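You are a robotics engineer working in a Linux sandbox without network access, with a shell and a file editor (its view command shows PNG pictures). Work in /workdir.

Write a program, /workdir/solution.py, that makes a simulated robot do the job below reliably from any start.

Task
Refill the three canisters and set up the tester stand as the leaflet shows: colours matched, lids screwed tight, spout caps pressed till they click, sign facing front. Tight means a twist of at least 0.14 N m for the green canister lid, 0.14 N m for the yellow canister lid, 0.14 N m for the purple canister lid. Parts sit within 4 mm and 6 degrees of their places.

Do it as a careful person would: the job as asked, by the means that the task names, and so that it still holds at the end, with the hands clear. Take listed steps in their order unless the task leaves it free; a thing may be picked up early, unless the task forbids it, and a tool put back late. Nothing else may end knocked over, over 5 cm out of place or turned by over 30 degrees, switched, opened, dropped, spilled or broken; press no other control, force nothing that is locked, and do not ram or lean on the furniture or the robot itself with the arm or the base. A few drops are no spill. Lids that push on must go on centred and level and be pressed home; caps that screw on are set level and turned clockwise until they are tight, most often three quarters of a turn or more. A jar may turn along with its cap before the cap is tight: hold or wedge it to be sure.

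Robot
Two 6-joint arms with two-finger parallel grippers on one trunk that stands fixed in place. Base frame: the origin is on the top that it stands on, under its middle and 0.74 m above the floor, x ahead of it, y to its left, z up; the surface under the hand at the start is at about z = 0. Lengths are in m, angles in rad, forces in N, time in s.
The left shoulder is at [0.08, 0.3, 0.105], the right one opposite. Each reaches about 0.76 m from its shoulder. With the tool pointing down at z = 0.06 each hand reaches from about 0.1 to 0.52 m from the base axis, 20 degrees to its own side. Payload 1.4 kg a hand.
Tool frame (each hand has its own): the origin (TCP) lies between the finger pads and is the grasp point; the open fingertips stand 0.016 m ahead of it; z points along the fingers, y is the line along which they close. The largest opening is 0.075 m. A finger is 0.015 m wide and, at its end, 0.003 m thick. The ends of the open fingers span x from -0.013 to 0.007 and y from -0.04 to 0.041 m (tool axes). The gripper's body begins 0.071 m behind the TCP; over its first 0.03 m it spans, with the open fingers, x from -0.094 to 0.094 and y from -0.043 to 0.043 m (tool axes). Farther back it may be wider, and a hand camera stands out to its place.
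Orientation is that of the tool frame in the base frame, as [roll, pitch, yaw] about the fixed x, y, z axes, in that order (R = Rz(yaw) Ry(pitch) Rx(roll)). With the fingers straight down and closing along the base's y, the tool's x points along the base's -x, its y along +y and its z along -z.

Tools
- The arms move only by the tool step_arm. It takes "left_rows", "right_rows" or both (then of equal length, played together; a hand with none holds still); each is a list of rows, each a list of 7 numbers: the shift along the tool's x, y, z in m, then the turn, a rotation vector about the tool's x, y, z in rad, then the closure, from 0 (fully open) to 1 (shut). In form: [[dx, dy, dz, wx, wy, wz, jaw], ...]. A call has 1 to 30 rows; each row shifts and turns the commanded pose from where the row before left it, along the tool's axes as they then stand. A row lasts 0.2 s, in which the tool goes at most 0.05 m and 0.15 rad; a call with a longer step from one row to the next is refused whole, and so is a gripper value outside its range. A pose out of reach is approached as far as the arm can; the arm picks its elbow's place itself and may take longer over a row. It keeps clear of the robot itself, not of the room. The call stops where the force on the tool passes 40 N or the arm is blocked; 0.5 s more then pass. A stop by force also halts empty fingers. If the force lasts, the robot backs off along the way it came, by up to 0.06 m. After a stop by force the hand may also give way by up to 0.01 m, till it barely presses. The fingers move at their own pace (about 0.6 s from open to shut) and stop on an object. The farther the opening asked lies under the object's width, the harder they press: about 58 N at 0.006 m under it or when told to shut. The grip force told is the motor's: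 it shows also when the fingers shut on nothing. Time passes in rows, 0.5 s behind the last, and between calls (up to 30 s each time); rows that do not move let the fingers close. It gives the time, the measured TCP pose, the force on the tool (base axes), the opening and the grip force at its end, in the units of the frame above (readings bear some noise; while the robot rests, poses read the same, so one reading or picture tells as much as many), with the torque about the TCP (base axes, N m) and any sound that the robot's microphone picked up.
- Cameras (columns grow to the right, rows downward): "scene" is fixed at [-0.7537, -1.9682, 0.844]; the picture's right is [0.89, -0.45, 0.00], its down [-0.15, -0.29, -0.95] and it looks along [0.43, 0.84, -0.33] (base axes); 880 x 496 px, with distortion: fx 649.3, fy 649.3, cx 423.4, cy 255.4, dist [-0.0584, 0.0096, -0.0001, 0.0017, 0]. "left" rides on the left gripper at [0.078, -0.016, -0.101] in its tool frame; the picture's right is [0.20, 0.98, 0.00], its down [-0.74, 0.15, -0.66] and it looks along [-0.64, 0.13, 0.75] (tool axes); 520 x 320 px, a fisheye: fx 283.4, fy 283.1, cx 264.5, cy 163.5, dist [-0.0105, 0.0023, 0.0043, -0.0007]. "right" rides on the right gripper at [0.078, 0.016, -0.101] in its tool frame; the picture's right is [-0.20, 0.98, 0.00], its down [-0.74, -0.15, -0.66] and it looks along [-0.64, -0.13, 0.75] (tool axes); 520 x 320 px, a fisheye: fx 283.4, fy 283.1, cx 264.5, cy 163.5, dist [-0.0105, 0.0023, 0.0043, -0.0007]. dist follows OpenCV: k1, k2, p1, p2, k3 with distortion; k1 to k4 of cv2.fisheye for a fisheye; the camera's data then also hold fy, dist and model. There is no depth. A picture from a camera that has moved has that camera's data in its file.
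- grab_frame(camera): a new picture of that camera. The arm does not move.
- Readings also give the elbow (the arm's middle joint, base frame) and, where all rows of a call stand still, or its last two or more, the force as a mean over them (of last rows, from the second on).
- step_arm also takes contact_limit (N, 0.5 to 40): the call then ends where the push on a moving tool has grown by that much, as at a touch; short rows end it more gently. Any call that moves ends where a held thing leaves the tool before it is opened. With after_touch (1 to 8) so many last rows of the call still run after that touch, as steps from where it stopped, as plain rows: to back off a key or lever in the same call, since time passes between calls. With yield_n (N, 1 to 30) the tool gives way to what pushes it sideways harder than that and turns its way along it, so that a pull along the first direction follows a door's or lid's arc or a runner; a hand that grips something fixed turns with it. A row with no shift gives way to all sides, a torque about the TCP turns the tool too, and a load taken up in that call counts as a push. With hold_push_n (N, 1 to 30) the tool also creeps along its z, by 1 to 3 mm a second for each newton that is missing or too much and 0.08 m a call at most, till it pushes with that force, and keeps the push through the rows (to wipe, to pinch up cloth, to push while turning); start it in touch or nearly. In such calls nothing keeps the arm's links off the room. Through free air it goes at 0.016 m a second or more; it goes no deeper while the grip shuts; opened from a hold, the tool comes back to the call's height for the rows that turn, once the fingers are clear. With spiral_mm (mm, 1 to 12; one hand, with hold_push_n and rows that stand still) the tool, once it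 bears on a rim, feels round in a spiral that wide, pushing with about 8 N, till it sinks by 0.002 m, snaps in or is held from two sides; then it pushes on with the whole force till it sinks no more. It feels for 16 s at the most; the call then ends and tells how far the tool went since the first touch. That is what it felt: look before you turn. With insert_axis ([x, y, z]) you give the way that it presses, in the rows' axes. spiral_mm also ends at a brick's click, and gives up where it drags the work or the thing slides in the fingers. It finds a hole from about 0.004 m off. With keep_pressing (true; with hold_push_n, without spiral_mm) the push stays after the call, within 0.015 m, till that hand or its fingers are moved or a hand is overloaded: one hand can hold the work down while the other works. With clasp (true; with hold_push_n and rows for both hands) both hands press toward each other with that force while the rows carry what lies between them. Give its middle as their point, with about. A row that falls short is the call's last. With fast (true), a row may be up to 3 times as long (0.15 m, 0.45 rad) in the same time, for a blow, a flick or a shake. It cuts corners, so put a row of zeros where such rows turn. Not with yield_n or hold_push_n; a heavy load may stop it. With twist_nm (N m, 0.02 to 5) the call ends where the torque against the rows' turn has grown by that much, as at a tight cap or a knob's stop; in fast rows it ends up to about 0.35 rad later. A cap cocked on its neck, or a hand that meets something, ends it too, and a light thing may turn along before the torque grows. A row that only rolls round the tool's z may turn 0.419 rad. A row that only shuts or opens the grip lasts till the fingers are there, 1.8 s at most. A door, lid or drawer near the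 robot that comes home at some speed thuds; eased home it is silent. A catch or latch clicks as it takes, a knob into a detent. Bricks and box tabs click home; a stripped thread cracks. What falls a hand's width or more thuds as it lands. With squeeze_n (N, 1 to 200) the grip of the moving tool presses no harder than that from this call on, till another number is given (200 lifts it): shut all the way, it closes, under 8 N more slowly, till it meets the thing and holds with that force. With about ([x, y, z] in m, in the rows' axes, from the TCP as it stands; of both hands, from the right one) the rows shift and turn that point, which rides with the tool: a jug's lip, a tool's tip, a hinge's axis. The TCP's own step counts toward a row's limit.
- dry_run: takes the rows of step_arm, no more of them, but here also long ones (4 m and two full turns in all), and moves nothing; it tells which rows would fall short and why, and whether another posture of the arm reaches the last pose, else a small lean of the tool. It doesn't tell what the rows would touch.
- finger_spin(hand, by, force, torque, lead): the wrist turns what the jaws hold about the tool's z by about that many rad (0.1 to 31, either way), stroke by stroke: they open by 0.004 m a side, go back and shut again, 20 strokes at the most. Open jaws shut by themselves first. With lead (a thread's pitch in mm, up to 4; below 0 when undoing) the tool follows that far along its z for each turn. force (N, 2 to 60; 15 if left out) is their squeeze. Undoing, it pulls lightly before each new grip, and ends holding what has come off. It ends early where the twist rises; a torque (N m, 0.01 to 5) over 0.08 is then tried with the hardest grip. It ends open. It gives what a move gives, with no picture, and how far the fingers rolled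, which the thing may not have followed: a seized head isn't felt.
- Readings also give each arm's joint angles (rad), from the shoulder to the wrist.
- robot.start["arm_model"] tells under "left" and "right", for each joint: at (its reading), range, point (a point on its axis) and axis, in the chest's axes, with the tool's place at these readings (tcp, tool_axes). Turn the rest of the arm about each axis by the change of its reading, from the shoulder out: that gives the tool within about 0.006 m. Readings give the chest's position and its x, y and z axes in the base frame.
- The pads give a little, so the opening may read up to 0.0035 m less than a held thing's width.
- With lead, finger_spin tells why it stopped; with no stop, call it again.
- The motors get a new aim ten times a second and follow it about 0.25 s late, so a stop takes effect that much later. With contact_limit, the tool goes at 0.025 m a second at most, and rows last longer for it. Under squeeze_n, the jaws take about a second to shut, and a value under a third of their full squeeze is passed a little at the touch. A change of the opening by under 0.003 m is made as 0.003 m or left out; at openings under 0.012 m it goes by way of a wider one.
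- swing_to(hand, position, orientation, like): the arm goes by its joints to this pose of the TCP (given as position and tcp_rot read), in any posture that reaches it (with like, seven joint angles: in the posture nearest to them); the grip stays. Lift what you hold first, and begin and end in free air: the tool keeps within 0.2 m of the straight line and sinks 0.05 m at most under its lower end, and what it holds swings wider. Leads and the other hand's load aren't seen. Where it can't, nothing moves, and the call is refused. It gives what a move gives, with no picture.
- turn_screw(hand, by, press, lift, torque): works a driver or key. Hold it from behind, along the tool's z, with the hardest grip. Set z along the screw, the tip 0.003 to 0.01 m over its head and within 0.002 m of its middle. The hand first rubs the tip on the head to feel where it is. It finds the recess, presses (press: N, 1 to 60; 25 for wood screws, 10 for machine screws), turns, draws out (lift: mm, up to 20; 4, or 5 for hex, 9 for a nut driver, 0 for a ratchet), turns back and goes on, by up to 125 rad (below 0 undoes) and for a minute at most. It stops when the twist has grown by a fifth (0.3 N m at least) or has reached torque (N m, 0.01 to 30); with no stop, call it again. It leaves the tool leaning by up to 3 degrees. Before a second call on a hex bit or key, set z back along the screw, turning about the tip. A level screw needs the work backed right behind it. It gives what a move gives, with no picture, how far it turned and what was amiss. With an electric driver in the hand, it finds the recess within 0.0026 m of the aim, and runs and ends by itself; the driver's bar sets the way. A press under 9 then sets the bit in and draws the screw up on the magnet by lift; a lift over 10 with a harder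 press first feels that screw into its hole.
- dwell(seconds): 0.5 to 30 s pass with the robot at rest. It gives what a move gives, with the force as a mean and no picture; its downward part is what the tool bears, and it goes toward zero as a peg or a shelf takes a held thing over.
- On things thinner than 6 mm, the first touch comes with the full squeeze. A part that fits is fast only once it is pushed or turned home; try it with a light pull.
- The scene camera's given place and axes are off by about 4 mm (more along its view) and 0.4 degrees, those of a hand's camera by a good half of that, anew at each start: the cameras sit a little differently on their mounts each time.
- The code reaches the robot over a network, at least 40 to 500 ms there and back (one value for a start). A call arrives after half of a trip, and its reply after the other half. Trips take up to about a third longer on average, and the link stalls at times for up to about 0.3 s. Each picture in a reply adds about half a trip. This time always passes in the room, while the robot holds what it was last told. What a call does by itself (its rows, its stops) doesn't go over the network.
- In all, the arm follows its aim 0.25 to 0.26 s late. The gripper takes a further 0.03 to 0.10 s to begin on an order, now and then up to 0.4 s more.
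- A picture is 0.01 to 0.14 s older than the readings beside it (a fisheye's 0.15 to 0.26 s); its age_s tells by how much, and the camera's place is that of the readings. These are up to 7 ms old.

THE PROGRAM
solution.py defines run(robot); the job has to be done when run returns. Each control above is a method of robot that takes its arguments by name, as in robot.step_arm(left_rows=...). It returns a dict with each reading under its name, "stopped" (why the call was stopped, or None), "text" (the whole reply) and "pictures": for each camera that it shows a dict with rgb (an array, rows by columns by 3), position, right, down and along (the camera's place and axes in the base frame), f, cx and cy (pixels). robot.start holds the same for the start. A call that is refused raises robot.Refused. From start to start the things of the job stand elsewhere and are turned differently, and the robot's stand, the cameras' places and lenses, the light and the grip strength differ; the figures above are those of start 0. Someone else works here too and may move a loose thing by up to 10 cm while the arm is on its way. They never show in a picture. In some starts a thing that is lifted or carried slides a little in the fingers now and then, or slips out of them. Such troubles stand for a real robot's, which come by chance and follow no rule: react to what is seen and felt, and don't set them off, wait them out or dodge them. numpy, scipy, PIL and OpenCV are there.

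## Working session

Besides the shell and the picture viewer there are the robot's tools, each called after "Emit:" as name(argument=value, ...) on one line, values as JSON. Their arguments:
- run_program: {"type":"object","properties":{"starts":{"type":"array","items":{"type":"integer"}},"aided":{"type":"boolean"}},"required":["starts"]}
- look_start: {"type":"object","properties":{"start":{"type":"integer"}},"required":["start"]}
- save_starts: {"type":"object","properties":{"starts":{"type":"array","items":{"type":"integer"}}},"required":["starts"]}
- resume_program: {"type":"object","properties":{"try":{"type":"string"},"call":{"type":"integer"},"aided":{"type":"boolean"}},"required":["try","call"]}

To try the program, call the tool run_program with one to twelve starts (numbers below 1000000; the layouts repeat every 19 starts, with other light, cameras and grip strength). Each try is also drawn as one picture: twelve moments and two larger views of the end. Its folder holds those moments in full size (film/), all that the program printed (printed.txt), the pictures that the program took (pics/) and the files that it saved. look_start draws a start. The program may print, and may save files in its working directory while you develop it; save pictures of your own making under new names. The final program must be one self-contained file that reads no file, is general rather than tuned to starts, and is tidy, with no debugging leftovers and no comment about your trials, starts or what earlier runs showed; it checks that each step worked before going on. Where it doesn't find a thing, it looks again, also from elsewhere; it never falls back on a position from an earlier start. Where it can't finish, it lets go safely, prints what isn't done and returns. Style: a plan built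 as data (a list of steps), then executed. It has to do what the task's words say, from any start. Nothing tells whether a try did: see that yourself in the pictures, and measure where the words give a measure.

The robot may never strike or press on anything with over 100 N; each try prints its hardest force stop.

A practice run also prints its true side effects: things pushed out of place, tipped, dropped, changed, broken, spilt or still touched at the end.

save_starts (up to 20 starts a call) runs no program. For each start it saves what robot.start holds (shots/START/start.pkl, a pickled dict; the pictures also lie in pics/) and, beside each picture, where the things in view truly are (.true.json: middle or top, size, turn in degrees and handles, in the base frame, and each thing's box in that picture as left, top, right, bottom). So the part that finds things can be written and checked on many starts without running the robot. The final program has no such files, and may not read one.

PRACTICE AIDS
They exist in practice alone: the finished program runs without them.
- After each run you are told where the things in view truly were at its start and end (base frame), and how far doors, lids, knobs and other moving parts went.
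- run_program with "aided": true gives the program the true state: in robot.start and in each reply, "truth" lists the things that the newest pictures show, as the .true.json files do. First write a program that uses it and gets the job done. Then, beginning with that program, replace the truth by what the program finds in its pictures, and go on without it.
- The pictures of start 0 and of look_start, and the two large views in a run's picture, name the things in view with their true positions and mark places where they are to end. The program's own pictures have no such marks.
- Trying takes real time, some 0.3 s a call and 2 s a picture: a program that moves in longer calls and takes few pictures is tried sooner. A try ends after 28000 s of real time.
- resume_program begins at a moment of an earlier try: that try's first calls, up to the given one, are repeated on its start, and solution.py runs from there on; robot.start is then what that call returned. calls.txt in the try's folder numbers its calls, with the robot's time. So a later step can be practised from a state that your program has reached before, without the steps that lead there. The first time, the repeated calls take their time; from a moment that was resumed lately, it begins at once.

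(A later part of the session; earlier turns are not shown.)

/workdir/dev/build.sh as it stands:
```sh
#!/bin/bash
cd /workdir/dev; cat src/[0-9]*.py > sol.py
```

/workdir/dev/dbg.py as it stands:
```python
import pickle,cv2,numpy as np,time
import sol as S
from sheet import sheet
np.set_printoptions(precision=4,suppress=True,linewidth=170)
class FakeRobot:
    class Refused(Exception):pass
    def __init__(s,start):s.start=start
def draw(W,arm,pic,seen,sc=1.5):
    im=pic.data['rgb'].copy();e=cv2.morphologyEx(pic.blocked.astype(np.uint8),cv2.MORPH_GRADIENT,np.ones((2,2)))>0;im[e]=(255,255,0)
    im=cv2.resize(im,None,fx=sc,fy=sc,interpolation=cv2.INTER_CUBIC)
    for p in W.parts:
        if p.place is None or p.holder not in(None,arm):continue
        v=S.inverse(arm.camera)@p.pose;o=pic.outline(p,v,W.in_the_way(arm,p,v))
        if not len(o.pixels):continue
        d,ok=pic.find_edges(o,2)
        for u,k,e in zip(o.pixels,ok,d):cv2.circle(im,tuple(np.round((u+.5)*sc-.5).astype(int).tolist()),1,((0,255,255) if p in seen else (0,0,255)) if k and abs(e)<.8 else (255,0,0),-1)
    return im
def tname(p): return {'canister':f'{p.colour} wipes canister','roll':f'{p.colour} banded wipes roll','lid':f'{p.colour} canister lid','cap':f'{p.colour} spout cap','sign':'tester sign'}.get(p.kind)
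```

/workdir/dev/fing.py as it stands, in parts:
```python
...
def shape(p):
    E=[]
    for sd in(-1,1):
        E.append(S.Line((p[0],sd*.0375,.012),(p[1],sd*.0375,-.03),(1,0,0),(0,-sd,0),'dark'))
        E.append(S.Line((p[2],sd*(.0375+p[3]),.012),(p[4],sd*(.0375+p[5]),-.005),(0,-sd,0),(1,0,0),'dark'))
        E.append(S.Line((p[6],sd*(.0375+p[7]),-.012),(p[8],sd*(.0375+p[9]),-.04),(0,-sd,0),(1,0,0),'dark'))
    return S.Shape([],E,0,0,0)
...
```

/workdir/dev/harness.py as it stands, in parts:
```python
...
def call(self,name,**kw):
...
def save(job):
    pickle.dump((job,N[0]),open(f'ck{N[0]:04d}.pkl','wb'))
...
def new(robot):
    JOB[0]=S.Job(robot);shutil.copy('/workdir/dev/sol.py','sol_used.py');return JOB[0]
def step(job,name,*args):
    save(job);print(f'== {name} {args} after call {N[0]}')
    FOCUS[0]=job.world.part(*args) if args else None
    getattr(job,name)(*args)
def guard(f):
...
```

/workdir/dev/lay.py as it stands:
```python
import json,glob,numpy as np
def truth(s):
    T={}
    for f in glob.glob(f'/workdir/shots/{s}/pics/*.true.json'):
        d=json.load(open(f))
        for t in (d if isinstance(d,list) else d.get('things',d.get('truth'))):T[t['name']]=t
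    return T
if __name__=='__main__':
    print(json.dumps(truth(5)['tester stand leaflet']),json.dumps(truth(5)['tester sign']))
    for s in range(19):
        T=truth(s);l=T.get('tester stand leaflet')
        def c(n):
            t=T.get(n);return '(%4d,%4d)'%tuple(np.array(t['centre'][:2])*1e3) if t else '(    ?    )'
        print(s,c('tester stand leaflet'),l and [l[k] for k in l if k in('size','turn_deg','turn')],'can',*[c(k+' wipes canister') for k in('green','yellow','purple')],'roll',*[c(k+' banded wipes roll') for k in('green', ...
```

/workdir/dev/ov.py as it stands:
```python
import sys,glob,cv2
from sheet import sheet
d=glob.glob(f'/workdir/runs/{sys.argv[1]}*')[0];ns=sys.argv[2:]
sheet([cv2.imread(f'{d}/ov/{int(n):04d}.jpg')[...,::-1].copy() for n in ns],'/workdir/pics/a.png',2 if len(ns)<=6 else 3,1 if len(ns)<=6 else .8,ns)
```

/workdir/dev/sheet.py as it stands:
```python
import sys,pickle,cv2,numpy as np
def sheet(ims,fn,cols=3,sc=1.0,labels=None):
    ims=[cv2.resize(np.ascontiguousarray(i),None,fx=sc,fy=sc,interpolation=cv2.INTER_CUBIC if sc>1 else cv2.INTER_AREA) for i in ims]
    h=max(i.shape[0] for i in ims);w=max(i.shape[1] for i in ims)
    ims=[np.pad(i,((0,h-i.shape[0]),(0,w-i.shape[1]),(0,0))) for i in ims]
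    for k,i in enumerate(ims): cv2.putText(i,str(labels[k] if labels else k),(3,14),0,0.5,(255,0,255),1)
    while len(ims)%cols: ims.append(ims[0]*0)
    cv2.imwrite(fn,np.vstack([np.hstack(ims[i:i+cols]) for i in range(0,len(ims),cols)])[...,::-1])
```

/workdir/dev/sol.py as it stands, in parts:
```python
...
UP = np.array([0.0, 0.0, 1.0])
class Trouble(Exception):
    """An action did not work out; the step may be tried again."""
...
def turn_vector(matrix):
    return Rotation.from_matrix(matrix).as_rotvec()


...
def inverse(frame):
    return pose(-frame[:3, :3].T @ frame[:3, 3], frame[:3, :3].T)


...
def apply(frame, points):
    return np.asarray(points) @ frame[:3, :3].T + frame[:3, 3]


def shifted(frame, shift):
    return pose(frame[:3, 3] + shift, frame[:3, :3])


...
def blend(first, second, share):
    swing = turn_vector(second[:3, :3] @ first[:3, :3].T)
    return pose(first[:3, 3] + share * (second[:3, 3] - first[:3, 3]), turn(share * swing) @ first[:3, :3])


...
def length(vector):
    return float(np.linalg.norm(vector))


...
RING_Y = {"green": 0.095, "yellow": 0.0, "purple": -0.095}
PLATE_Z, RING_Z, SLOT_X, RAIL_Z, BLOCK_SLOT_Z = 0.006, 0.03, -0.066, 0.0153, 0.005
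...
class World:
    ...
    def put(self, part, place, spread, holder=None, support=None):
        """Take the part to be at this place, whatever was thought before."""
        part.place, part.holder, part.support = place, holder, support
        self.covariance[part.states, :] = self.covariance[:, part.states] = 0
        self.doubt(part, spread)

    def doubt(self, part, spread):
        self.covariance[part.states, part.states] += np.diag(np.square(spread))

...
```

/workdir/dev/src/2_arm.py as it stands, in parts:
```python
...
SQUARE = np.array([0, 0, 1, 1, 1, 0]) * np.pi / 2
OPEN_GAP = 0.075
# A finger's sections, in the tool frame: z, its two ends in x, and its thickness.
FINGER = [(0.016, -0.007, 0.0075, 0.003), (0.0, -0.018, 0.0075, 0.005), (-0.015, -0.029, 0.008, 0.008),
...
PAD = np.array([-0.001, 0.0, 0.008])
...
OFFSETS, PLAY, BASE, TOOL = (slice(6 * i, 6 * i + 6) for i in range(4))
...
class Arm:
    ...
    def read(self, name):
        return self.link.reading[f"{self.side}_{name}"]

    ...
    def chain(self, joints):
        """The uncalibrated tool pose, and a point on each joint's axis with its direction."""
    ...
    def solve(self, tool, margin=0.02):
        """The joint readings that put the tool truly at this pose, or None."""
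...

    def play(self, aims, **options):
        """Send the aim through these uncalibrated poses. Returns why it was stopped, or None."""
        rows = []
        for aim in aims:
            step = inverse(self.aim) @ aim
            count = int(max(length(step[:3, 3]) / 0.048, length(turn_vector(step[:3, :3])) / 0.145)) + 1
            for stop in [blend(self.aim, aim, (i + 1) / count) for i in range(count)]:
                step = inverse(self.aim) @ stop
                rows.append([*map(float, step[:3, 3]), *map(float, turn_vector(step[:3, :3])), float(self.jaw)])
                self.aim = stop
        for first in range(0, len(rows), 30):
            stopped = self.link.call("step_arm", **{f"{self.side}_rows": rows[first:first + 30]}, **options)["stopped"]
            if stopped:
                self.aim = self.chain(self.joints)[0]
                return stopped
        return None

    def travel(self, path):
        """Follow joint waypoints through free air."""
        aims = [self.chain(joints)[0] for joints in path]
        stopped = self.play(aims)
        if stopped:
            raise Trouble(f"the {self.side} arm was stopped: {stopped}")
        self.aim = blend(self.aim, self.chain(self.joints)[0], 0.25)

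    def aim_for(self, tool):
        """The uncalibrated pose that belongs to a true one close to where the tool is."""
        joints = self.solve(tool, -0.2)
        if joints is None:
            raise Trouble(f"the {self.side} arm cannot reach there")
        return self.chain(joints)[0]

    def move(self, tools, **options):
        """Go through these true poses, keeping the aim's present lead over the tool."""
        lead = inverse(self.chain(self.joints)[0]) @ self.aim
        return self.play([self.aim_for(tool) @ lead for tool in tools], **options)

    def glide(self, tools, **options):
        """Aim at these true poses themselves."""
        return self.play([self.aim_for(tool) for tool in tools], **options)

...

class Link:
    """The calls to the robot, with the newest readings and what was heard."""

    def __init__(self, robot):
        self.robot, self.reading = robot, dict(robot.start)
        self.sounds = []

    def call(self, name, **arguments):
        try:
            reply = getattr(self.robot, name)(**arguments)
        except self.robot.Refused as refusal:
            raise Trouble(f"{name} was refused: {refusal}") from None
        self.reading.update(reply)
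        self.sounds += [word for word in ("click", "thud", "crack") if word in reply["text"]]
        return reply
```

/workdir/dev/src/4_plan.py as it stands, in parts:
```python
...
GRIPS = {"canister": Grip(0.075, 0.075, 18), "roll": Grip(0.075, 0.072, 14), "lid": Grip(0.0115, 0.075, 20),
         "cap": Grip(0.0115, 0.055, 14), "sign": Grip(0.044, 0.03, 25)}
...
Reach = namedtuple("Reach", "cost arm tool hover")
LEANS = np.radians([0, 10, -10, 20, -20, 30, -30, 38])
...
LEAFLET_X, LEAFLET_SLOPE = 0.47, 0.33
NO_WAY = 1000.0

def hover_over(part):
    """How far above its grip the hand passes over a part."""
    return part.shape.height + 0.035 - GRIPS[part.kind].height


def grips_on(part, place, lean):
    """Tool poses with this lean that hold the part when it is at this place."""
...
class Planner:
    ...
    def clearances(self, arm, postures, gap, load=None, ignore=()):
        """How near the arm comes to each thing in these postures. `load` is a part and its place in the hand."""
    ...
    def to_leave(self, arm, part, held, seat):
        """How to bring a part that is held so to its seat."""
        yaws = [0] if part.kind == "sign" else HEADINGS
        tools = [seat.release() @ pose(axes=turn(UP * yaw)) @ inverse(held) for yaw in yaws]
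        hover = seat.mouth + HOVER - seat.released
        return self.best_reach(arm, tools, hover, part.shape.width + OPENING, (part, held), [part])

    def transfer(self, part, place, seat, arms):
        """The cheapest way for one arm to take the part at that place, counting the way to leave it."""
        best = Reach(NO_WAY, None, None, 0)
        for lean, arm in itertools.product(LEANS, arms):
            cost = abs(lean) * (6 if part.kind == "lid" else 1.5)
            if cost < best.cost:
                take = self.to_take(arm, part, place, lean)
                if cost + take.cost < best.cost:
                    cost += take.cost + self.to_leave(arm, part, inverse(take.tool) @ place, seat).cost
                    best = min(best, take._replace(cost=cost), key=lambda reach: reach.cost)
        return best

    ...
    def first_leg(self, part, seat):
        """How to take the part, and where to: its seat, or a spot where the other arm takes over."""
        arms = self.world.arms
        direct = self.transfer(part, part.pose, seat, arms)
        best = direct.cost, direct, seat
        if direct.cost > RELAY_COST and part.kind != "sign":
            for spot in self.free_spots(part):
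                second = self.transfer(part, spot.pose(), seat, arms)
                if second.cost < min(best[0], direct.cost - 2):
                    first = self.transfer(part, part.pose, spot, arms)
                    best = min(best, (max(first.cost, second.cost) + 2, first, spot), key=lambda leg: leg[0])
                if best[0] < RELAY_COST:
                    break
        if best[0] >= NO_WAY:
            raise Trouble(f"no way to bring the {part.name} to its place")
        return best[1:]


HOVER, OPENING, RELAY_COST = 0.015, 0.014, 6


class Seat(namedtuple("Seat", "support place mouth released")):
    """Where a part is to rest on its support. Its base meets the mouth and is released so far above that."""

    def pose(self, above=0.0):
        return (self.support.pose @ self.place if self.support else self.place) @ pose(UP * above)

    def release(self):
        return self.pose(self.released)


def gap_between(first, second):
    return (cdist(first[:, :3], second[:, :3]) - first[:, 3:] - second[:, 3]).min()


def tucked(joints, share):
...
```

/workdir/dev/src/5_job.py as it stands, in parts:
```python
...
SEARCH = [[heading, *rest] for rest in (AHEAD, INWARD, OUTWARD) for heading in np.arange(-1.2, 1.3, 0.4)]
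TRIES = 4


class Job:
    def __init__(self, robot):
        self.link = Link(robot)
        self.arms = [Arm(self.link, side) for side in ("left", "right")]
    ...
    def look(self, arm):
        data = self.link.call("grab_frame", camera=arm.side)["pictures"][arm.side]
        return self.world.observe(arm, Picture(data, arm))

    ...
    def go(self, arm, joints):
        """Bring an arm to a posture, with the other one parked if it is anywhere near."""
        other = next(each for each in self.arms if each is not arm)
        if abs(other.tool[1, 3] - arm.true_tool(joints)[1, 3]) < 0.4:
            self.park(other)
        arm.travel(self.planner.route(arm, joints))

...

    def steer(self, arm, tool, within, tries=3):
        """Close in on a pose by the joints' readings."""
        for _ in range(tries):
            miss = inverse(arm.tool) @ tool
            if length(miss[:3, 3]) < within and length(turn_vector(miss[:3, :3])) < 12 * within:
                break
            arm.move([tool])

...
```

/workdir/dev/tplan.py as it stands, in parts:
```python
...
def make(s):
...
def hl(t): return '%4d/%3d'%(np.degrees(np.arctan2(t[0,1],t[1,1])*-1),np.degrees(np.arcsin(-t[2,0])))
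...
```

View /workdir/pics/a.png

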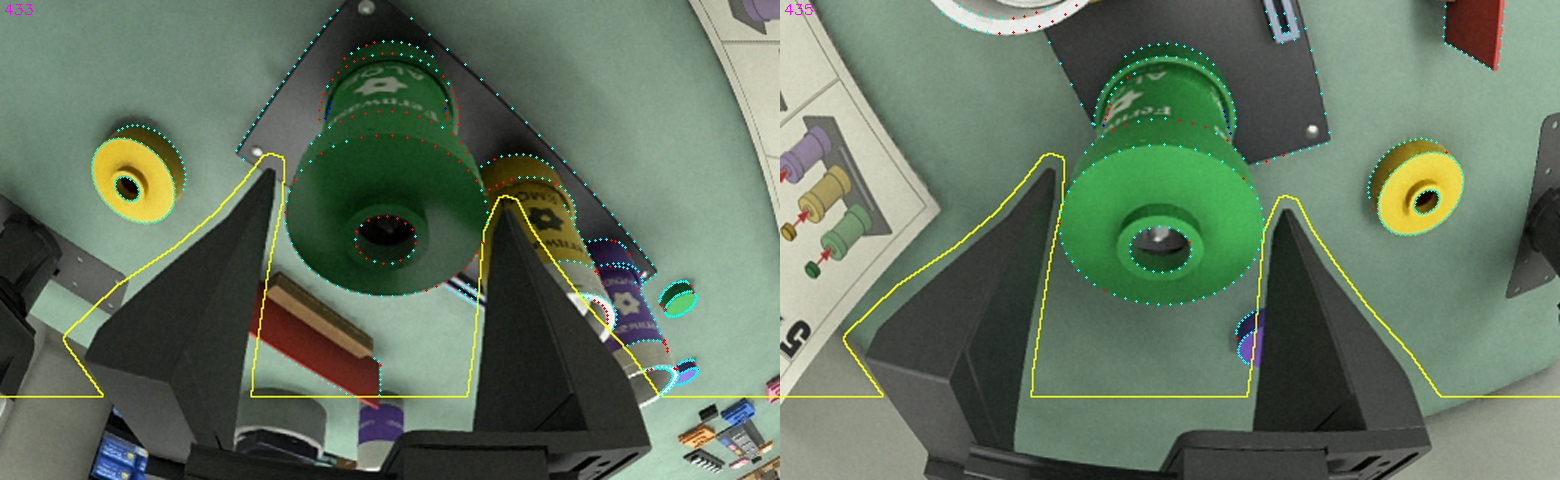

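```bash
cd /workdir/dev; python3 - <<'E'
import re
p='src/2_arm.py';s=open(p).read()
s=s.replace('''OPEN_GAP = 0.075
''','''STIFFNESS = np.array([80, 80, 80, 10, 10, 10])
OPEN_GAP = 0.075
''')
a=s.index('    def play(self');b=s.index('class Link:')
s=s[:a]+'''    def play(self, aims, **options):
        """Send the aim through these uncalibrated poses. Only a contact that was asked for may stop it."""
        rows = []
        for aim in aims:
            step = inverse(self.aim) @ aim
            count = int(max(length(step[:3, 3]) / 0.048, length(turn_vector(step[:3, :3])) / 0.145)) + 1
            for stop in [blend(self.aim, aim, (i + 1) / count) for i in range(count)]:
                step = inverse(self.aim) @ stop
                rows.append([*map(float, step[:3, 3]), *map(float, turn_vector(step[:3, :3])), float(self.jaw)])
                self.aim = stop
        for first in range(0, len(rows), 30):
            stopped = self.link.call("step_arm", **{f"{self.side}_rows": rows[first:first + 30]}, **options)["stopped"]
            if stopped:
                self.aim = self.chain(self.joints)[0]
                if "contact_limit" in options and "left the tool" not in stopped:
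                    return
                raise Trouble(f"the {self.side} arm was {stopped}")

    def travel(self, path):
        """Follow joint waypoints through free air."""
        self.play([self.chain(joints)[0] for joints in path])
        self.aim = blend(self.aim, self.chain(self.joints)[0], 0.25)

    def aim_for(self, tool, force=0.0):
        """Where to aim so that the soft joints keep the tool at a true pose while its pads press down so hard."""
        joints = self.solve(tool, -0.2)
        if joints is None:
            raise Trouble(f"the {self.side} arm cannot reach there")
        _, pivots, axes = self.chain(joints + self.errors[OFFSETS])
        return self.chain(joints - force * np.cross(axes, apply(tool, PAD) - pivots)[:, 2] / STIFFNESS)[0]

    def move(self, tools, **options):
        """Go through these true poses, keeping the aim's present lead over the tool."""
        lead = inverse(self.chain(self.joints)[0]) @ self.aim
        self.play([self.aim_for(tool) @ lead for tool in tools], **options)

    def press(self, tools, force):
        self.play([self.aim_for(tool, force) for tool in tools])

    def steer(self, tool, within, tries=2):
        """Close in on a pose by the joints' readings."""
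        for _ in range(tries):
            miss = inverse(self.tool) @ tool
            if length(miss[:3, 3]) > within or length(turn_vector(miss[:3, :3])) > 12 * within:
                self.move([tool])

    def set_gap(self, gap, **options):
        self.jaw = float(np.clip(1 - gap / OPEN_GAP, 0, 1))
        self.play([self.aim], **options)

    def grips(self, part):
        return -0.005 < self.gap - part.shape.width < 0.004


'''+s[b:]
open(p,'w').write(s)

p='src/4_plan.py';s=open(p).read()
s=s.replace('''HOVER, OPENING, RELAY_COST = 0.015, 0.014, 6


''','')
s=s.replace('NO_WAY = 1000.0','NO_WAY, RELAY_COST = 1000.0, 6.0\nHOVER, OPENING = 0.015, 0.014')
s=s.replace('cost = abs(lean) * (6 if part.kind == "lid" else 1.5)','cost = abs(lean) * (1.5 if part.shape.height > 0.05 else 4)')
s=s.replace('''        return best[1:]
''','''        return best[1:]

    def stroke(self, lid):
        """The arm and the run of tool poses that turn the lid farthest clockwise in one grip."""
        best = 0, None, []
        ignore = [part for part in self.world.parts if part.colour == lid.colour and part.kind != "cap"] + self.world.arms
        for lean, arm in itertools.product(LEANS[[0, 1, 3]], self.world.arms):
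            run, last = [], None
            for tool in 2 * grips_on(lid, pose(lid.position), lean)[::-1]:
                postures = [arm.solve(shifted(tool, UP * above), 0.06) for above in (0, hover_over(lid))]
                if postures[0] is None or postures[1] is None or self.clearances(arm, postures, OPEN_GAP, ignore=ignore).min() < 0.004:
                    run = []
                    continue
                run = run + [tool] if run and length(postures[0] - last) < 1 else [tool]
                last = postures[0]
                best = max(best, (len(run) - 15 * lean, arm, run), key=lambda option: option[0])
        if len(best[2]) < 6:
            raise Trouble(f"no room to turn the {lid.name}")
        return best[1:]
''')
open(p,'w').write(s)

p='src/5_job.py';s=open(p).read()
a=s.index('    def steer(self')
s=s[:a]+'''    def approach(self, part, reach):
        """Bring the open fingers round the part, looking on the way down."""
        arm, planned = reach.arm, part.position
        relative = inverse(pose(planned) if part.kind != "sign" else part.pose) @ reach.tool
        arm.jaw = 1 - GRIPS[part.kind].gap / OPEN_GAP
        self.go(arm, arm.solve(shifted(reach.tool, UP * reach.hover), -0.1))
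        for above in (reach.hover, 0):
            if part not in self.look(arm) or length(part.position - planned) > 0.02:
                raise Trouble(f"the {part.name} is not where it was")
            tool = (pose(part.position) if part.kind != "sign" else part.pose) @ relative
            if above:
                arm.move([shifted(tool, UP * above * 0.6), shifted(tool, UP * 0.003)])
            arm.steer(tool, 0.0025)

    def grip(self, arm, part, squeeze):
        arm.set_gap(0, squeeze_n=squeeze)
        if not arm.grips(part):
            raise Trouble(f"the fingers missed the {part.name}")

    def take(self, part, reach):
        arm, grip = reach.arm, GRIPS[part.kind]
        self.approach(part, reach)
        self.grip(arm, part, grip.squeeze)
        held = inverse(arm.tool) @ part.pose
        held[1, 3] -= apply(held, UP * grip.height)[1]
        self.world.put(part, held, (0.0015, 0.0015, 0.001, 0.025, 0.025, 0.03), holder=arm)
        arm.load = part
        arm.move([shifted(arm.tool, UP * reach.hover)])
        self.check_load(arm)

    def check_load(self, arm):
        """See that the part is still in the fingers, and where."""
        part = arm.load
        if arm.grips(part) and part in self.look(arm):
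            return
        self.world.doubt(part, SLID)
        if not arm.grips(part) or part not in self.look(arm):
            raise Trouble(f"the {part.name} has slipped")

    def bring(self, arm, part, seat):
        """Carry the held part over its seat. Returns how it is to be turned on it."""
        reach = self.planner.to_leave(arm, part, part.place, seat)
        if reach.tool is None:
            raise Trouble(f"the {arm.side} arm cannot reach the {part.name}'s place")
        yaw = inverse(seat.release()) @ reach.tool @ part.place
        self.go(arm, arm.solve(shifted(reach.tool, UP * reach.hover), -0.1))
        return yaw

    def insert(self, arm, part, seat, yaw):
        """Line the held part up over the seat's mouth by sight and lower it till it touches."""
        for _ in range(TRIES):
            if seat.height(part) > seat.mouth - 0.002 or not seat.mouth:
                for above in (0.007, 0.004):
                    self.check_load(arm)
                    arm.steer(seat.pose(seat.mouth + above) @ yaw @ inverse(part.place), 0.001)
            arm.move([seat.pose(seat.released - 0.003) @ yaw @ inverse(part.place)], contact_limit=10)
            self.check_load(arm)
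            if seat.height(part) < seat.released + 0.003:
                return
        raise Trouble(f"the {part.name} does not go into its place")

    def let_go(self, arm, part, seat):
        self.world.put(part, seat.pose() if seat.released else part.pose, SET_DOWN, support=seat.support)
        arm.load = None
        arm.set_gap(part.shape.width + OPENING)
        self.look(arm)
        arm.move([shifted(arm.tool, UP * hover_over(part))])
        self.look(arm)

    def seat_of(self, part):
        world = self.world
        if part.kind == "canister":
            return Seat(world.stand, pose([0, RING_Y[part.colour], PLATE_Z]), RING_Z - PLATE_Z, 0)
        if part.kind == "sign":
            return Seat(world.stand, pose([SLOT_X, 0, PLATE_Z]), RAIL_Z - PLATE_Z, 0)
        if part.kind == "cap":
            return Seat(world.part("lid", part.colour), pose(UP * 0.0167), 0.0063, 0)
        if part.kind == "roll":
            return Seat(world.part("canister", part.colour), pose(UP * 0.004), 0.096, 0.036)
        return Seat(world.part("canister", part.colour), pose(UP * 0.0915), 0.0085, 0)

    def place(self, part):
        while part.support is None:
            reach, seat = self.planner.first_leg(part, self.seat_of(part))
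            self.take(part, reach)
            yaw = self.bring(reach.arm, part, seat)
            self.insert(reach.arm, part, seat, yaw)
            self.let_go(reach.arm, part, seat)

    def screw(self, lid):
        """Turn the lid stroke by stroke. Pressing on it holds the canister against its base."""
        arm, tools = self.planner.stroke(lid)
        relative = [pose(-lid.position) @ tool for tool in tools]
        self.approach(lid, Reach(0, arm, tools[0], hover_over(lid)))
        for force in STROKE_PRESSES:
            tools = [pose(lid.position) @ tool for tool in relative]
            arm.steer(tools[0], 0.002)
            self.grip(arm, lid, HARDEST_GRIP)
            arm.press(tools[:1], force)
            twists = []
            for first in range(1, len(tools), 2):
                arm.press(tools[first:first + 2], force)
                twists.append(arm.read("wrist_torque")[2])
            arm.press(tools[-1:], 0)
            arm.set_gap(OPEN_GAP)
            self.world.doubt(lid, SET_DOWN)
            self.look(arm)
            if np.mean(twists[-4:]) > TIGHT_TWIST:
                arm.move([shifted(arm.tool, UP * hover_over(lid))])
                self.look(arm)
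                return
            arm.press(tools[::-1], 0)
            self.look(arm)
        raise Trouble(f"the {lid.name} does not get tight")
'''
s=s.replace('TRIES = 4\n','''TRIES = 4
SET_DOWN, SLID = (0.002, 0.002, 0.002, 0.02, 0.02, 0.02), (0.004, 0.004, 0.006, 0.1, 0.1, 0.1)
HARDEST_GRIP = 58
STROKE_PRESSES = (10, 35, 35, 35, 35, 38, 38)
TIGHT_TWIST = 0.22
''')
open(p,'w').write(s)
p='src/4_plan.py';s=open(p).read()
s=s.replace('''        return self.pose(self.released)
''','''        return self.pose(self.released)

    def height(self, part):
        return (inverse(self.pose()) @ part.pose)[2, 3]
''')
open(p,'w').write(s)
p='harness.py';s=open(p).read()
s=s.replace("    getattr(job,name)(*args)","    getattr(job,name)(*([FOCUS[0]] if args else []))")
open(p,'w').write(s)
E
./build.sh; python3 - <<'E'
import sys;sys.path.insert(0,'/workdir/dev')
from tplan import *
for s in (0,15,6):
    J=make(s);W=J.world;P=J.planner
    for kind in('canister','roll','lid'):
        for c in S.COLOURS:
            p=W.part(kind,c);seat=J.seat_of(p);p.place=seat.pose();p.support=seat.support
    for c in S.COLOURS:
        t=time.time();a,T=P.stroke(W.part('lid',c));print(s,c,a.side,len(T),hl(T[0]),hl(T[-1]),round(time.time()-t,2))
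E
cat > /workdir/solution.py <<'E'
import sys;sys.path.insert(0,'/workdir/dev')
from harness import *
@guard
def run(robot):
    job=new(robot);step(job,'survey')
    for k in('canister','roll'):
        for c in S.COLOURS: step(job,'place',k,c)
    for c in S.COLOURS: step(job,'place','lid',c);step(job,'screw','lid',c)
    save(job)
E
```

```text
0 green left 9   14/ 20 -105/ 19 0.37
0 yellow right 8   90/ 10  -14/ 10 0.17
0 purple right 11  105/  9  -45/ 10 0.18
15 green left 9   14/ 10 -105/  9 0.17
15 yellow right 9  105/ 19  -14/ 20 0.16
15 purple right 10  105/  9  -29/ 10 0.16
6 green left 12   59/ 10 -105/  9 0.18
6 yellow left 9   14/ 10 -105/  9 0.17
6 purple right 9  105/ 19  -14/ 20 0.16
```

```bash
cd /workdir/dev; python3 - <<'E'
import sys;sys.path.insert(0,'/workdir/dev')
from tplan import *
for s in (0,6):
    J=make(s);W=J.world;P=J.planner
    for kind in('canister','roll','lid'):
        for c in S.COLOURS:
            p=W.part(kind,c);seat=J.seat_of(p);p.place=seat.pose();p.support=seat.support
    for c,a in (('green',0),('purple',1)) if s==0 else (('green',0),):
        lid=W.part('lid',c);arm=J.arms[a];ig=[p for p in W.parts if p.colour==c and p.kind!='cap']+W.arms
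        for lean in (0,10,20):
            o=[]
            for t in S.grips_on(lid,S.pose(lid.position),np.radians(lean))[::-1]:
                q=[arm.solve(S.shifted(t,S.UP*h),.06) for h in (0,.025,.046)]
                if q[0] is None:o.append('-');continue
                cl=P.clearances(arm,[q[0]],.075,ignore=ig)
                o.append(f"{cl.min()*1e3:.0f}@{cl.argmin()}"+''.join('x' if k is None else '' for k in q))
            print(s,c,lean,*o)
E
```

```text
0 green 0 - - - - - - 54@10x 43@10xx 33@10xx 25@10xx 21@10xx 22@10xx - - - - - 49@10xx 39@10xx 30@10xx 23@10xx 20@10xx 19@10x -
0 green 10 - - - - - - - 42@10xx 32@10xx 24@10x 21@10x 22@10x 20@10 21@10 27@10 36@10 45@10 55@10x 45@10x 36@10x 27@10xx 21@10xx - -
0 green 20 - - - - - - - - 28@10xx 22@10x 21@10 22@10 22@10 23@10 30@10 39@10 50@10 60@10 50@10 39@10x 30@10xx - - -
0 purple 0 - - 23@12 30@12x 39@12x 49@12x 39@12x 30@12x 23@12x 20@12x 19@12x 22@12x 21@12x 25@12x 33@12x 43@12x 54@12 64@12 - - - - - -
0 purple 10 - - 27@12x 36@12x 45@12 55@12 45@12 36@12 27@12 21@12 20@12 22@12 21@12 24@12 32@12 42@12x 52@12x 62@12xx - - - - - -
0 purple 20 - - 30@12xx 39@12x 50@12 60@12 50@12 39@12 30@12 23@12 22@12 22@12 21@12 22@12 28@12 38@12x 48@12xx - - - - - - -
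6 green 0 - - - - - 64@10 54@10 44@10x 33@10x 25@10x 21@10x 22@10x 20@10x 20@10x 23@10x 30@10x 39@10x 49@10x 39@10x 30@10 23@10 - - -
6 green 10 - - - - - 62@10xx 52@10x 42@10 32@10 24@10 21@10 22@10 20@10 21@10 27@10 36@10 45@10 55@10 45@10 36@10x 27@10x - - -
6 green 20 - - - - - - 48@10xx 38@10x 28@10 22@10 21@10 22@10 22@10 23@10 30@10 39@10 50@10 60@10 50@10 40@10x - - - -
```

```bash
cd /workdir/dev; python3 - <<'E'
p='src/4_plan.py';s=open(p).read()
a=s.index('    def stroke(self');b=s.index('class Seat(')
s=s[:a]+'''    def stroke(self, lid):
        """The arm and the tool poses that turn the lid farthest clockwise in one grip, and at which of them to come down."""
        options = []
        ignore = [part for part in self.world.parts if part.colour == lid.colour and part.kind != "cap"] + self.world.arms
        for lean, arm in itertools.product(LEANS[[0, 1, 3]], self.world.arms):
            run, entries = [], []
            for tool in 2 * grips_on(lid, pose(lid.position), lean)[::-1]:
                joints = arm.solve(tool, 0.06)
                if joints is None or self.clearances(arm, [joints], OPEN_GAP, ignore=ignore).min() < 0.004:
                    run, entries = [], []
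                    continue
                if arm.solve(shifted(tool, UP * hover_over(lid)), 0.04) is not None:
                    entries = entries + [len(run)]
                run = run + [tool]
                if entries and len(run) > 6:
                    options.append((len(run) - 15 * lean, arm, run, entries[0]))
        if not options:
            raise Trouble(f"no room to turn the {lid.name}")
        return max(options, key=lambda option: option[0])[1:]


'''+s[b:]
open(p,'w').write(s)
p='src/5_job.py';s=open(p).read()
a=s.index('    def screw(self')
s=s[:a]+'''    def screw(self, lid):
        """Turn the lid stroke by stroke. Pressing on it keeps the canister from turning along."""
        arm, tools, entry = self.planner.stroke(lid)
        relative = [pose(-lid.position) @ tool for tool in tools]

        def around(indices):
            return [pose(lid.position) @ relative[i] for i in indices]

        self.approach(lid, Reach(0, arm, tools[entry], hover_over(lid)))
        at, last = entry, len(tools) - 1
        for force in STROKE_PRESSES:
            arm.press(around(range(at, -1, -1)), 0)
            self.look(arm)
            arm.steer(*around([0]), 0.002)
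            self.grip(arm, lid, HARDEST_GRIP)
            arm.press(around([0]), force)
            twists = []
            for at in range(2 - last % 2, last + 1, 2):
                arm.press(around([at - 1, at]), force)
                twists.append(arm.read("wrist_torque")[2])
            arm.press(around([last]), 0)
            arm.set_gap(OPEN_GAP)
            self.world.doubt(lid, SET_DOWN)
            self.look(arm)
            if np.mean(twists[-4:]) > TIGHT_TWIST:
                arm.press(around(range(last, entry - 1, -1)), 0)
                arm.move([shifted(arm.tool, UP * hover_over(lid))])
                self.look(arm)
                return
        raise Trouble(f"the {lid.name} does not get tight")
'''
open(p,'w').write(s)
E
./build.sh; python3 - <<'E'
import sys;sys.path.insert(0,'/workdir/dev')
from tplan import *
for s in (1,0,15,5,6,18,7):
    J=make(s);W=J.world;P=J.planner
    for kind in('canister','roll','lid'):
        for c in S.COLOURS:
            p=W.part(kind,c);seat=J.seat_of(p);p.place=seat.pose();p.support=seat.support
    o=[]
    for c in S.COLOURS:
        t=time.time();a,T,e=P.stroke(W.part('lid',c));o.append(f"{a.side} {len(T)} {hl(T[0])} {hl(T[-1])} e{e}")
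    print(s,*o,sep=' | ')
E
```

```text
1 | right 16  150/ 10  -75/ 10 e3 | right 16  135/  0  -90/  0 e0 | right 16  119/  0 -105/  0 e0
0 | left 15   59/ 10 -150/ 10 e4 | right 16  150/ 10  -75/ 10 e3 | right 16  135/  0  -90/  0 e0
15 | left 16   75/ 10 -150/ 10 e3 | right 15  150/ 10  -59/ 10 e5 | right 16  150/  0  -75/  0 e0
5 | left 16   75/  0 -150/  0 e0 | left 15   59/ 10 -150/ 10 e4 | right 16  150/ 10  -75/ 10 e3
6 | left 16   90/  0 -135/  0 e0 | left 16   75/ 10 -150/ 10 e3 | right 15  150/ 10  -59/ 10 e5
18 | left 17  105/  0 -135/  0 e0 | left 16   75/  0 -150/  0 e0 | left 15   59/ 10 -150/ 10 e4
7 | left 16  135/  0  -90/  0 e0 | left 16  119/  0 -105/  0 e0 | left 17  105/  0 -135/  0 e0
```

Emit:
run_program(starts=[5,0,7,10], aided=true)

```text
start 5: the program ran to its end; ended at 245 s after 142 calls; force stops 0; side effects: testers roll yellow is still touched; picture: runs/016_start5/film.png
truly, at the start (base frame, m): green wipes canister middle [0.415, 0.334, 0.05], turned -91.0 degrees; green banded wipes roll middle [0.168, -0.121, 0.051], turned -60.0 degrees; yellow wipes canister middle [0.414, 0.424, 0.05], turned -52.0 degrees; yellow banded wipes roll middle [0.426, 0.036, 0.051], turned 80.0 degrees; purple wipes canister middle [0.452, 0.18, 0.05], turned -180.0 degrees; purple banded wipes roll middle [0.401, -0.269, 0.051], turned 162.0 degrees; tester sign middle [0.167, 0.059, 0.028], turned -100.0 degrees; green canister lid middle [0.305, 0.476, 0.012], turned -97.0 degrees; green spout cap middle [0.376, -0.166, 0.007], turned -164.0 degrees; yellow canister lid middle [0.207, 0.222, 0.012], turned -72.0 degrees; yellow spout cap middle [0.296, -0.166, 0.007], turned -12.0 degrees; purple canister lid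 middle [0.325, 0.333, 0.012], turned -84.0 degrees; purple spout cap middle [0.332, -0.317, 0.007], turned -108.0 degrees; black end cap middle [0.315, -0.525, 0.009], turned -98.0 degrees; tester stand leaflet middle [0.589, -0.08, 0.133], turned -91.0 degrees; slotted block middle [0.167, 0.059, 0.008], turned -100.0 degrees
truly, at the end (base frame, m): green wipes canister middle [0.336, 0.126, 0.056], turned -122.0 degrees; green banded wipes roll middle [0.335, 0.127, 0.061], turned -11.0 degrees; yellow wipes canister middle [0.335, 0.03, 0.056], turned -110.0 degrees; yellow banded wipes roll middle [0.333, 0.031, 0.093], turned 50.0 degrees; purple wipes canister middle [0.335, -0.065, 0.056], turned 135.0 degrees; purple banded wipes roll middle [0.401, -0.269, 0.051], turned 162.0 degrees; tester sign middle [0.167, 0.059, 0.028], turned -100.0 degrees; green canister lid middle [0.305, 0.476, 0.012], turned -97.0 degrees; green spout cap middle [0.376, -0.166, 0.007], turned -164.0 degrees; yellow canister lid middle [0.207, 0.222, 0.012], turned -72.0 degrees; yellow spout cap middle [0.296, -0.166, 0.007], turned -12.0 degrees; purple canister lid middle [0.325, 0.333, 0.012], turned -84.0 degrees; purple spout cap middle [0.332, -0.317, 0.007], turned -108.0 degrees; slotted block middle [0.167, 0.059, 0.008], turned -100.0 degrees; tester stand leaflet middle [0.589, -0.08, 0.133], turned -91.0 degrees; black end cap middle [0.315, -0.525, 0.009], turned -98.0 degrees
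y", line 1111, in check_load
    raise Trouble(f"the {part.name} has slipped")
sol.Trouble: the yellow roll has slipped
 142

start 0: the program ran to its end; ended at 168 s after 119 calls; force stops 0; side effects: testers tub green is still touched; testers roll green is still touched; picture: runs/016_start0/film.png
truly, at the start (base frame, m): green wipes canister middle [0.419, 0.25, 0.05], turned -79.0 degrees; green banded wipes roll middle [0.472, -0.172, 0.051], turned -39.0 degrees; yellow wipes canister middle [0.368, 0.336, 0.05], turned 29.0 degrees; purple wipes canister middle [0.427, 0.141, 0.05], turned 10.0 degrees; purple banded wipes roll middle [0.379, -0.338, 0.051], turned -111.0 degrees; green canister lid middle [0.167, 0.243, 0.012], turned -91.0 degrees; green spout cap middle [0.225, -0.272, 0.007], turned 65.0 degrees; yellow canister lid middle [0.175, 0.148, 0.012], turned -103.0 degrees; yellow spout cap middle [0.263, -0.422, 0.007], turned -73.0 degrees; purple canister lid middle [0.256, 0.239, 0.012], turned -106.0 degrees; purple spout cap middle [0.23, -0.548, 0.007], turned 95.0 degrees; tester stand leaflet middle [0.621, -0.05, 0.133], turned -89.0 degrees; black end cap middle [0.315, -0.625, 0.009], turned -98.0 degrees; blue label back middle [0.355, -0.725, 0.009], turned -86.0 degrees; pink label back middle [0.44, -0.725, 0.009], turned -96.0 degrees
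truly, at the end (base frame, m): green wipes canister middle [0.336, 0.026, 0.056], turned -124.0 degrees; green banded wipes roll middle [0.336, 0.027, 0.099], turned 7.0 degrees; yellow wipes canister middle [0.335, -0.07, 0.056], turned -31.0 degrees; purple wipes canister middle [0.335, -0.165, 0.056], turned -33.0 degrees; purple banded wipes roll middle [0.379, -0.338, 0.051], turned -111.0 degrees; tester sign middle [0.187, -0.099, 0.028], turned -91.0 degrees; green canister lid middle [0.167, 0.243, 0.012], turned -91.0 degrees; green spout cap middle [0.225, -0.272, 0.007], turned 65.0 degrees; yellow canister lid middle [0.175, 0.148, 0.012], turned -103.0 degrees; yellow spout cap middle [0.263, -0.422, 0.007], turned -73.0 degrees; purple canister lid middle [0.256, 0.239, 0.012], turned -106.0 degrees; purple spout cap middle [0.23, -0.548, 0.007], turned 95.0 degrees; slotted block middle [0.187, -0.099, 0.008], turned -91.0 degrees; tester stand leaflet middle [0.621, -0.05, 0.133], turned -89.0 degrees
py", line 1111, in check_load
    raise Trouble(f"the {part.name} has slipped")
sol.Trouble: the green roll has slipped
 119

start 7: the program ran to its end; ended at 375 s after 178 calls; force stops 0; side effects: testers roll green is still touched; picture: runs/016_start7/film.png
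truly, at the start (base frame, m): green wipes canister middle [0.41, 0.639, 0.05], turned -96.0 degrees; green banded wipes roll middle [0.096, 0.089, 0.051], turned -128.0 degrees; yellow wipes canister middle [0.404, 0.751, 0.05], turned -71.0 degrees; yellow banded wipes roll middle [0.224, 0.005, 0.051], turned 129.0 degrees; purple wipes canister middle [0.377, 0.539, 0.05], turned -89.0 degrees; purple banded wipes roll middle [0.183, 0.202, 0.051], turned 102.0 degrees; tester sign middle [0.2, 0.429, 0.028], turned -89.0 degrees; green canister lid middle [0.27, 0.738, 0.012], turned -104.0 degrees; green spout cap middle [0.293, 0.141, 0.007], turned -116.0 degrees; yellow canister lid middle [0.285, 0.526, 0.012], turned -83.0 degrees; yellow spout cap middle [0.382, 0.125, 0.007], turned -40.0 degrees; purple canister lid middle [0.259, 0.628, 0.012], turned -158.0 degrees; purple spout cap middle [0.173, -0.137, 0.007], turned 13.0 degrees; blue label back middle [0.355, -0.325, 0.009], turned -86.0 degrees; pink label back middle [0.44, -0.325, 0.009], turned -96.0 degrees; black end cap middle [0.315, -0.225, 0.009], turned -98.0 degrees
truly, at the end (base frame, m): green wipes canister middle [0.336, 0.425, 0.056], turned -126.0 degrees; green banded wipes roll middle [0.335, 0.425, 0.094], turned -54.0 degrees; yellow wipes canister middle [0.336, 0.329, 0.056], turned -117.0 degrees; yellow banded wipes roll middle [0.224, 0.005, 0.051], turned 129.0 degrees; purple wipes canister middle [0.337, 0.235, 0.056], turned -120.0 degrees; purple banded wipes roll middle [0.183, 0.202, 0.051], turned 102.0 degrees; tester sign middle [0.2, 0.429, 0.028], turned -89.0 degrees; green canister lid middle [0.27, 0.738, 0.012], turned -104.0 degrees; green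 spout cap middle [0.293, 0.141, 0.007], turned -116.0 degrees; yellow canister lid middle [0.285, 0.526, 0.012], turned -83.0 degrees; yellow spout cap middle [0.382, 0.125, 0.007], turned -40.0 degrees; purple canister lid middle [0.259, 0.628, 0.012], turned -158.0 degrees; purple spout cap middle [0.173, -0.137, 0.007], turned 13.0 degrees; slotted block middle [0.2, 0.429, 0.008], turned -89.0 degrees; tester stand leaflet middle [0.597, 0.406, 0.133], turned -95.0 degrees; blue label back middle [0.355, -0.325, 0.009], turned -86.0 degrees
py", line 1111, in check_load
    raise Trouble(f"the {part.name} has slipped")
sol.Trouble: the green roll has slipped
 178

start 10: the program ran to its end; ended at 306 s after 99 calls; force stops 0; side effects: none; picture: runs/016_start10/film.png
truly, at the start (base frame, m): green wipes canister middle [0.398, 0.127, 0.05], turned -106.0 degrees; green banded wipes roll middle [0.394, -0.399, 0.051], turned 179.0 degrees; yellow wipes canister middle [0.499, 0.116, 0.05], turned -38.0 degrees; yellow banded wipes roll middle [0.45, -0.071, 0.051], turned -100.0 degrees; purple wipes canister middle [0.453, 0.026, 0.05], turned 2.0 degrees; purple banded wipes roll middle [0.12, -0.473, 0.051], turned -148.0 degrees; tester sign middle [0.18, -0.1, 0.028], turned -93.0 degrees; green canister lid middle [0.153, 0.118, 0.012], turned -120.0 degrees; green spout cap middle [0.227, -0.354, 0.007], turned -56.0 degrees; yellow canister lid middle [0.36, 0.035, 0.012], turned -108.0 degrees; yellow spout cap middle [0.318, -0.45, 0.007], turned 135.0 degrees; purple canister lid middle [0.298, 0.159, 0.012], turned -68.0 degrees; purple spout cap middle [0.402, -0.555, 0.007], turned -152.0 degrees; tester stand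 leaflet middle [0.625, -0.153, 0.133], turned -88.0 degrees; slotted block middle [0.18, -0.1, 0.008], turned -93.0 degrees
truly, at the end (base frame, m): green wipes canister middle [0.398, 0.127, 0.05], turned -106.0 degrees; green banded wipes roll middle [0.394, -0.399, 0.051], turned 179.0 degrees; yellow wipes canister middle [0.499, 0.116, 0.05], turned -38.0 degrees; yellow banded wipes roll middle [0.45, -0.071, 0.051], turned -100.0 degrees; purple wipes canister middle [0.453, 0.026, 0.05], turned 2.0 degrees; purple banded wipes roll middle [0.12, -0.473, 0.051], turned -148.0 degrees; tester sign middle [0.18, -0.1, 0.028], turned -93.0 degrees; green canister lid middle [0.153, 0.118, 0.012], turned -120.0 degrees; green spout cap middle [0.227, -0.354, 0.007], turned -56.0 degrees; yellow canister lid middle [0.36, 0.035, 0.012], turned -108.0 degrees; yellow spout cap middle [0.318, -0.45, 0.007], turned 135.0 degrees; purple canister lid middle [0.298, 0.159, 0.012], turned -68.0 degrees; purple spout cap middle [0.402, -0.555, 0.007], turned -152.0 degrees; black end cap middle [0.315, -0.725, 0.009], turned -98.0 degrees; orange label back middle [0.27, -0.825, 0.009], turned -87.0 degrees; blue label back middle [0.355, -0.825, 0.009], turned -86.0 degrees
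 in find
    raise Trouble(f"the {part.name} is nowhere to be seen")
sol.Trouble: the purple roll is nowhere to be seen
 99
```

```bash
cd /workdir/runs; for s in 5 0 7; do echo S$s; grep -E "look|==|contact_limit" 016_start$s/trace.txt | tail -7 | cut -c1-250 | sed 's/  */ /g'; done; grep look 016_start10/trace.txt | cut -c1-100 | sed -n 9,22p; cd ../dev; python3 ov.py 016_start0 112 114 117 119
```

```text
S5
#127 look l d1.7/0.34 [ycan yrol] true[0.426, 0.036, 0.051] tilt0
#132 look l d0.4/0.20 [yrol prol] held[ 0.6 0.1 10.8] true[0.426, 0.035, 0.121] tilt1
#134 look l d1.6/0.33 [ sta ycan pcan yrol prol ycap pcap] seat[ 4.6 6.2 106.4] tilt[ 0.4 -0.1] held[ 0.6 0.2 10.9] true[0.344, 0.029, 0.168] tilt1
#137 look l d0.3/0.05 [ sta gcan ycan pcan yrol prol ycap pcap] seat[ -0.8 -2.1 102.8] tilt[-0.1 0.1] held[ 0.6 0.1 10.7] true[0.333, 0.03, 0.164] tilt0
#140 place/insert/move 2 {'contact_limit': 10} l p[332.2 33.8 126.9] F[ 3. -4. 1.] M[0.02, 0.01, -0.02] g42.9/15.1 
#141 look l d1.2/0.36 [ sta gcan ycan pcan prol ycap pcap] seat[-1.3 -1.5 31.9] tilt[ 0.1 -0. ] held[ 0.6 0.1 10.7] true[0.333, 0.031, 0.093] tilt0
#142 look l d0.1/0.03 [ sta gcan ycan pcan prol ycap pcap] seat[-1.2 -1.5 31.8] tilt[0.1 0. ] held[ 0.6 0.1 10.7] true[0.333, 0.031, 0.093] tilt0
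S0
#104 look r d2.4/0.05 [grol] true[0.472, -0.172, 0.051] tilt0
#109 look r d0.5/0.04 [grol] held[-6.7 -0. 2.9] true[0.467, -0.173, 0.106] tilt1
#111 look r d1.0/0.16 [plid gcan ycan grol] seat[ 0.5 -2.6 109.6] tilt[-0.1 0.4] held[-6.6 -0. 2.6] true[0.334, 0.022, 0.17] tilt0
#114 look r d0.7/0.20 [plid gcan ycan grol] seat[-0.2 -1.1 98.7] tilt[-0.2 0.6] held[-6.5 -0. 2.4] true[0.334, 0.024, 0.16] tilt0
#117 place/insert/move 2 {'contact_limit': 10} r p[323.3 22.5 121.2] F[3. 3. 3.] M[-0.07, 0.04, 0.0] g43.2/16.1 
#118 look r d1.1/0.22 [ sta glid plid gcan ycan] seat[-1.1 4.5 37.7] tilt[ 0.1 -1.2] held[-6.5 -0. 2.4] true[0.336, 0.027, 0.099] tilt0
#119 look r d0.3/0.04 [ sta glid plid gcan ycan] seat[-1.3 4.6 38. ] tilt[ 0.1 -1.2] held[-6.5 -0. 2.4] true[0.336, 0.027, 0.099] tilt0
S7
#165 look l d0.5/0.14 [pcan grol yrol prol gcap ycap] true[0.096, 0.089, 0.051] tilt0
#168 look l d0.4/0.21 [ sta pcan grol yrol prol gcap ycap pcap] held[-0.8 0. 6. ] true[0.096, 0.092, 0.105] tilt1
#170 look l d0.4/0.13 [glid ylid plid gcan grol] seat[ 4.2 -0.8 111.8] tilt[-0.9 -0.7] held[-0.8 0. 6. ] true[0.338, 0.421, 0.173] tilt1
#173 look l d0.4/0.11 [glid ylid plid gcan grol] seat[ -1.1 -0.8 102. ] tilt[0.4 0.4] held[-0.7 0.1 6. ] true[0.335, 0.424, 0.163] tilt1
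#176 place/insert/move 2 {'contact_limit': 10} l p[340.2 419.3 123. ] F[3. 0. 1.] M[-0.03, 0.05, 0.04] g43.3/8.9 
#177 look l d0.8/0.17 [ sta glid ylid plid gcan ycan] seat[-1.6 -0.4 33.5] tilt[0.2 0.2] held[-0.7 0.1 6. ] true[0.335, 0.425, 0.094] tilt1
#178 look l d0.1/0.03 [ sta glid ylid plid gcan ycan] seat[-1.6 -0.4 33.5] tilt[0.2 0.2] held[-0.7 0.1 6. ] true[0.335, 0.425, 0.094] tilt1
#22 look r d2.9/0.34 [grol ycap pcap]
#24 look r d0.9/0.16 [ sta ylid pcan grol yrol ycap pcap]
#26 look r d1.8/0.43 [ sta glid ylid plid gcan ycan pcan grol yrol]
#28 look r d0.6/0.15 [ sta glid ylid plid gcan ycan pcan yrol ycap rsig gcap]
#30 look r d1.6/0.31 [ sta grol pcap]
#33 look l d1.3/0.34 [ sta ylid plid gcan ycan pcan yrol rsig]
#36 look r d1.4/0.40 [ sta glid ylid plid gcan ycan pcan yrol]
#38 look r d0.5/0.33 [ sta glid ylid plid gcan ycan pcan yrol gcap ycap]
#41 look l d1.4/0.40 [ylid plid gcan ycan pcan yrol rsig]
#44 look r d0.5/0.08 [ sta glid ylid plid gcan ycan pcan rsig]
#46 look r d1.1/0.22 [ sta glid ylid plid gcan ycan pcan grol yrol rsig]
#48 look r d0.6/0.27 [ sta glid ylid plid gcan pcan yrol rsig]
#50 look r d0.8/0.21 [ sta glid ylid gcan ycan pcan yrol rsig]
#52 look r d0.9/0.26 [ sta ylid pcan grol yrol gcap ycap][ WARN:0@0.016] global loadsave.cpp:275 findDecoder imread_('/workdir/runs/016_start0/ov/0112.jpg'): can't open/read file: check file path/integrity
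Traceback (most recent call last):
  File "/workdir/dev/ov.py", line 4, in <module>
    sheet([cv2.imread(f'{d}/ov/{int(n):04d}.jpg')[...,::-1].copy() for n in ns],'/workdir/pics/a.png',2 if len(ns)<=6 else 3,1 if len(ns)<=6 else .8,ns)
           ~~~~~~~~~~~~~~~~~~~~~~~~~~~~~~~~~~~~~~^^^^^^^^^^
TypeError: 'NoneType' object is not subscriptable
```

```bash
cd /workdir/dev; cat > ov.py <<'E'
import sys,glob,cv2
from sheet import sheet
ims=[];lab=[]
for a in sys.argv[1:]:
    if '_' in a: d=f'/workdir/runs/{a}';continue
    ims.append(cv2.imread(f'{d}/ov/{int(a):04d}.jpg')[...,::-1].copy());lab.append(d[-9:]+' '+a)
sheet(ims,'/workdir/pics/a.png',2 if len(ims)<=4 else 3,1 if len(ims)<=4 else .667,lab)
E
python3 ov.py 016_start0 114 118 016_start5 141 016_start10 18 20 22
```

```text
(no output)
```

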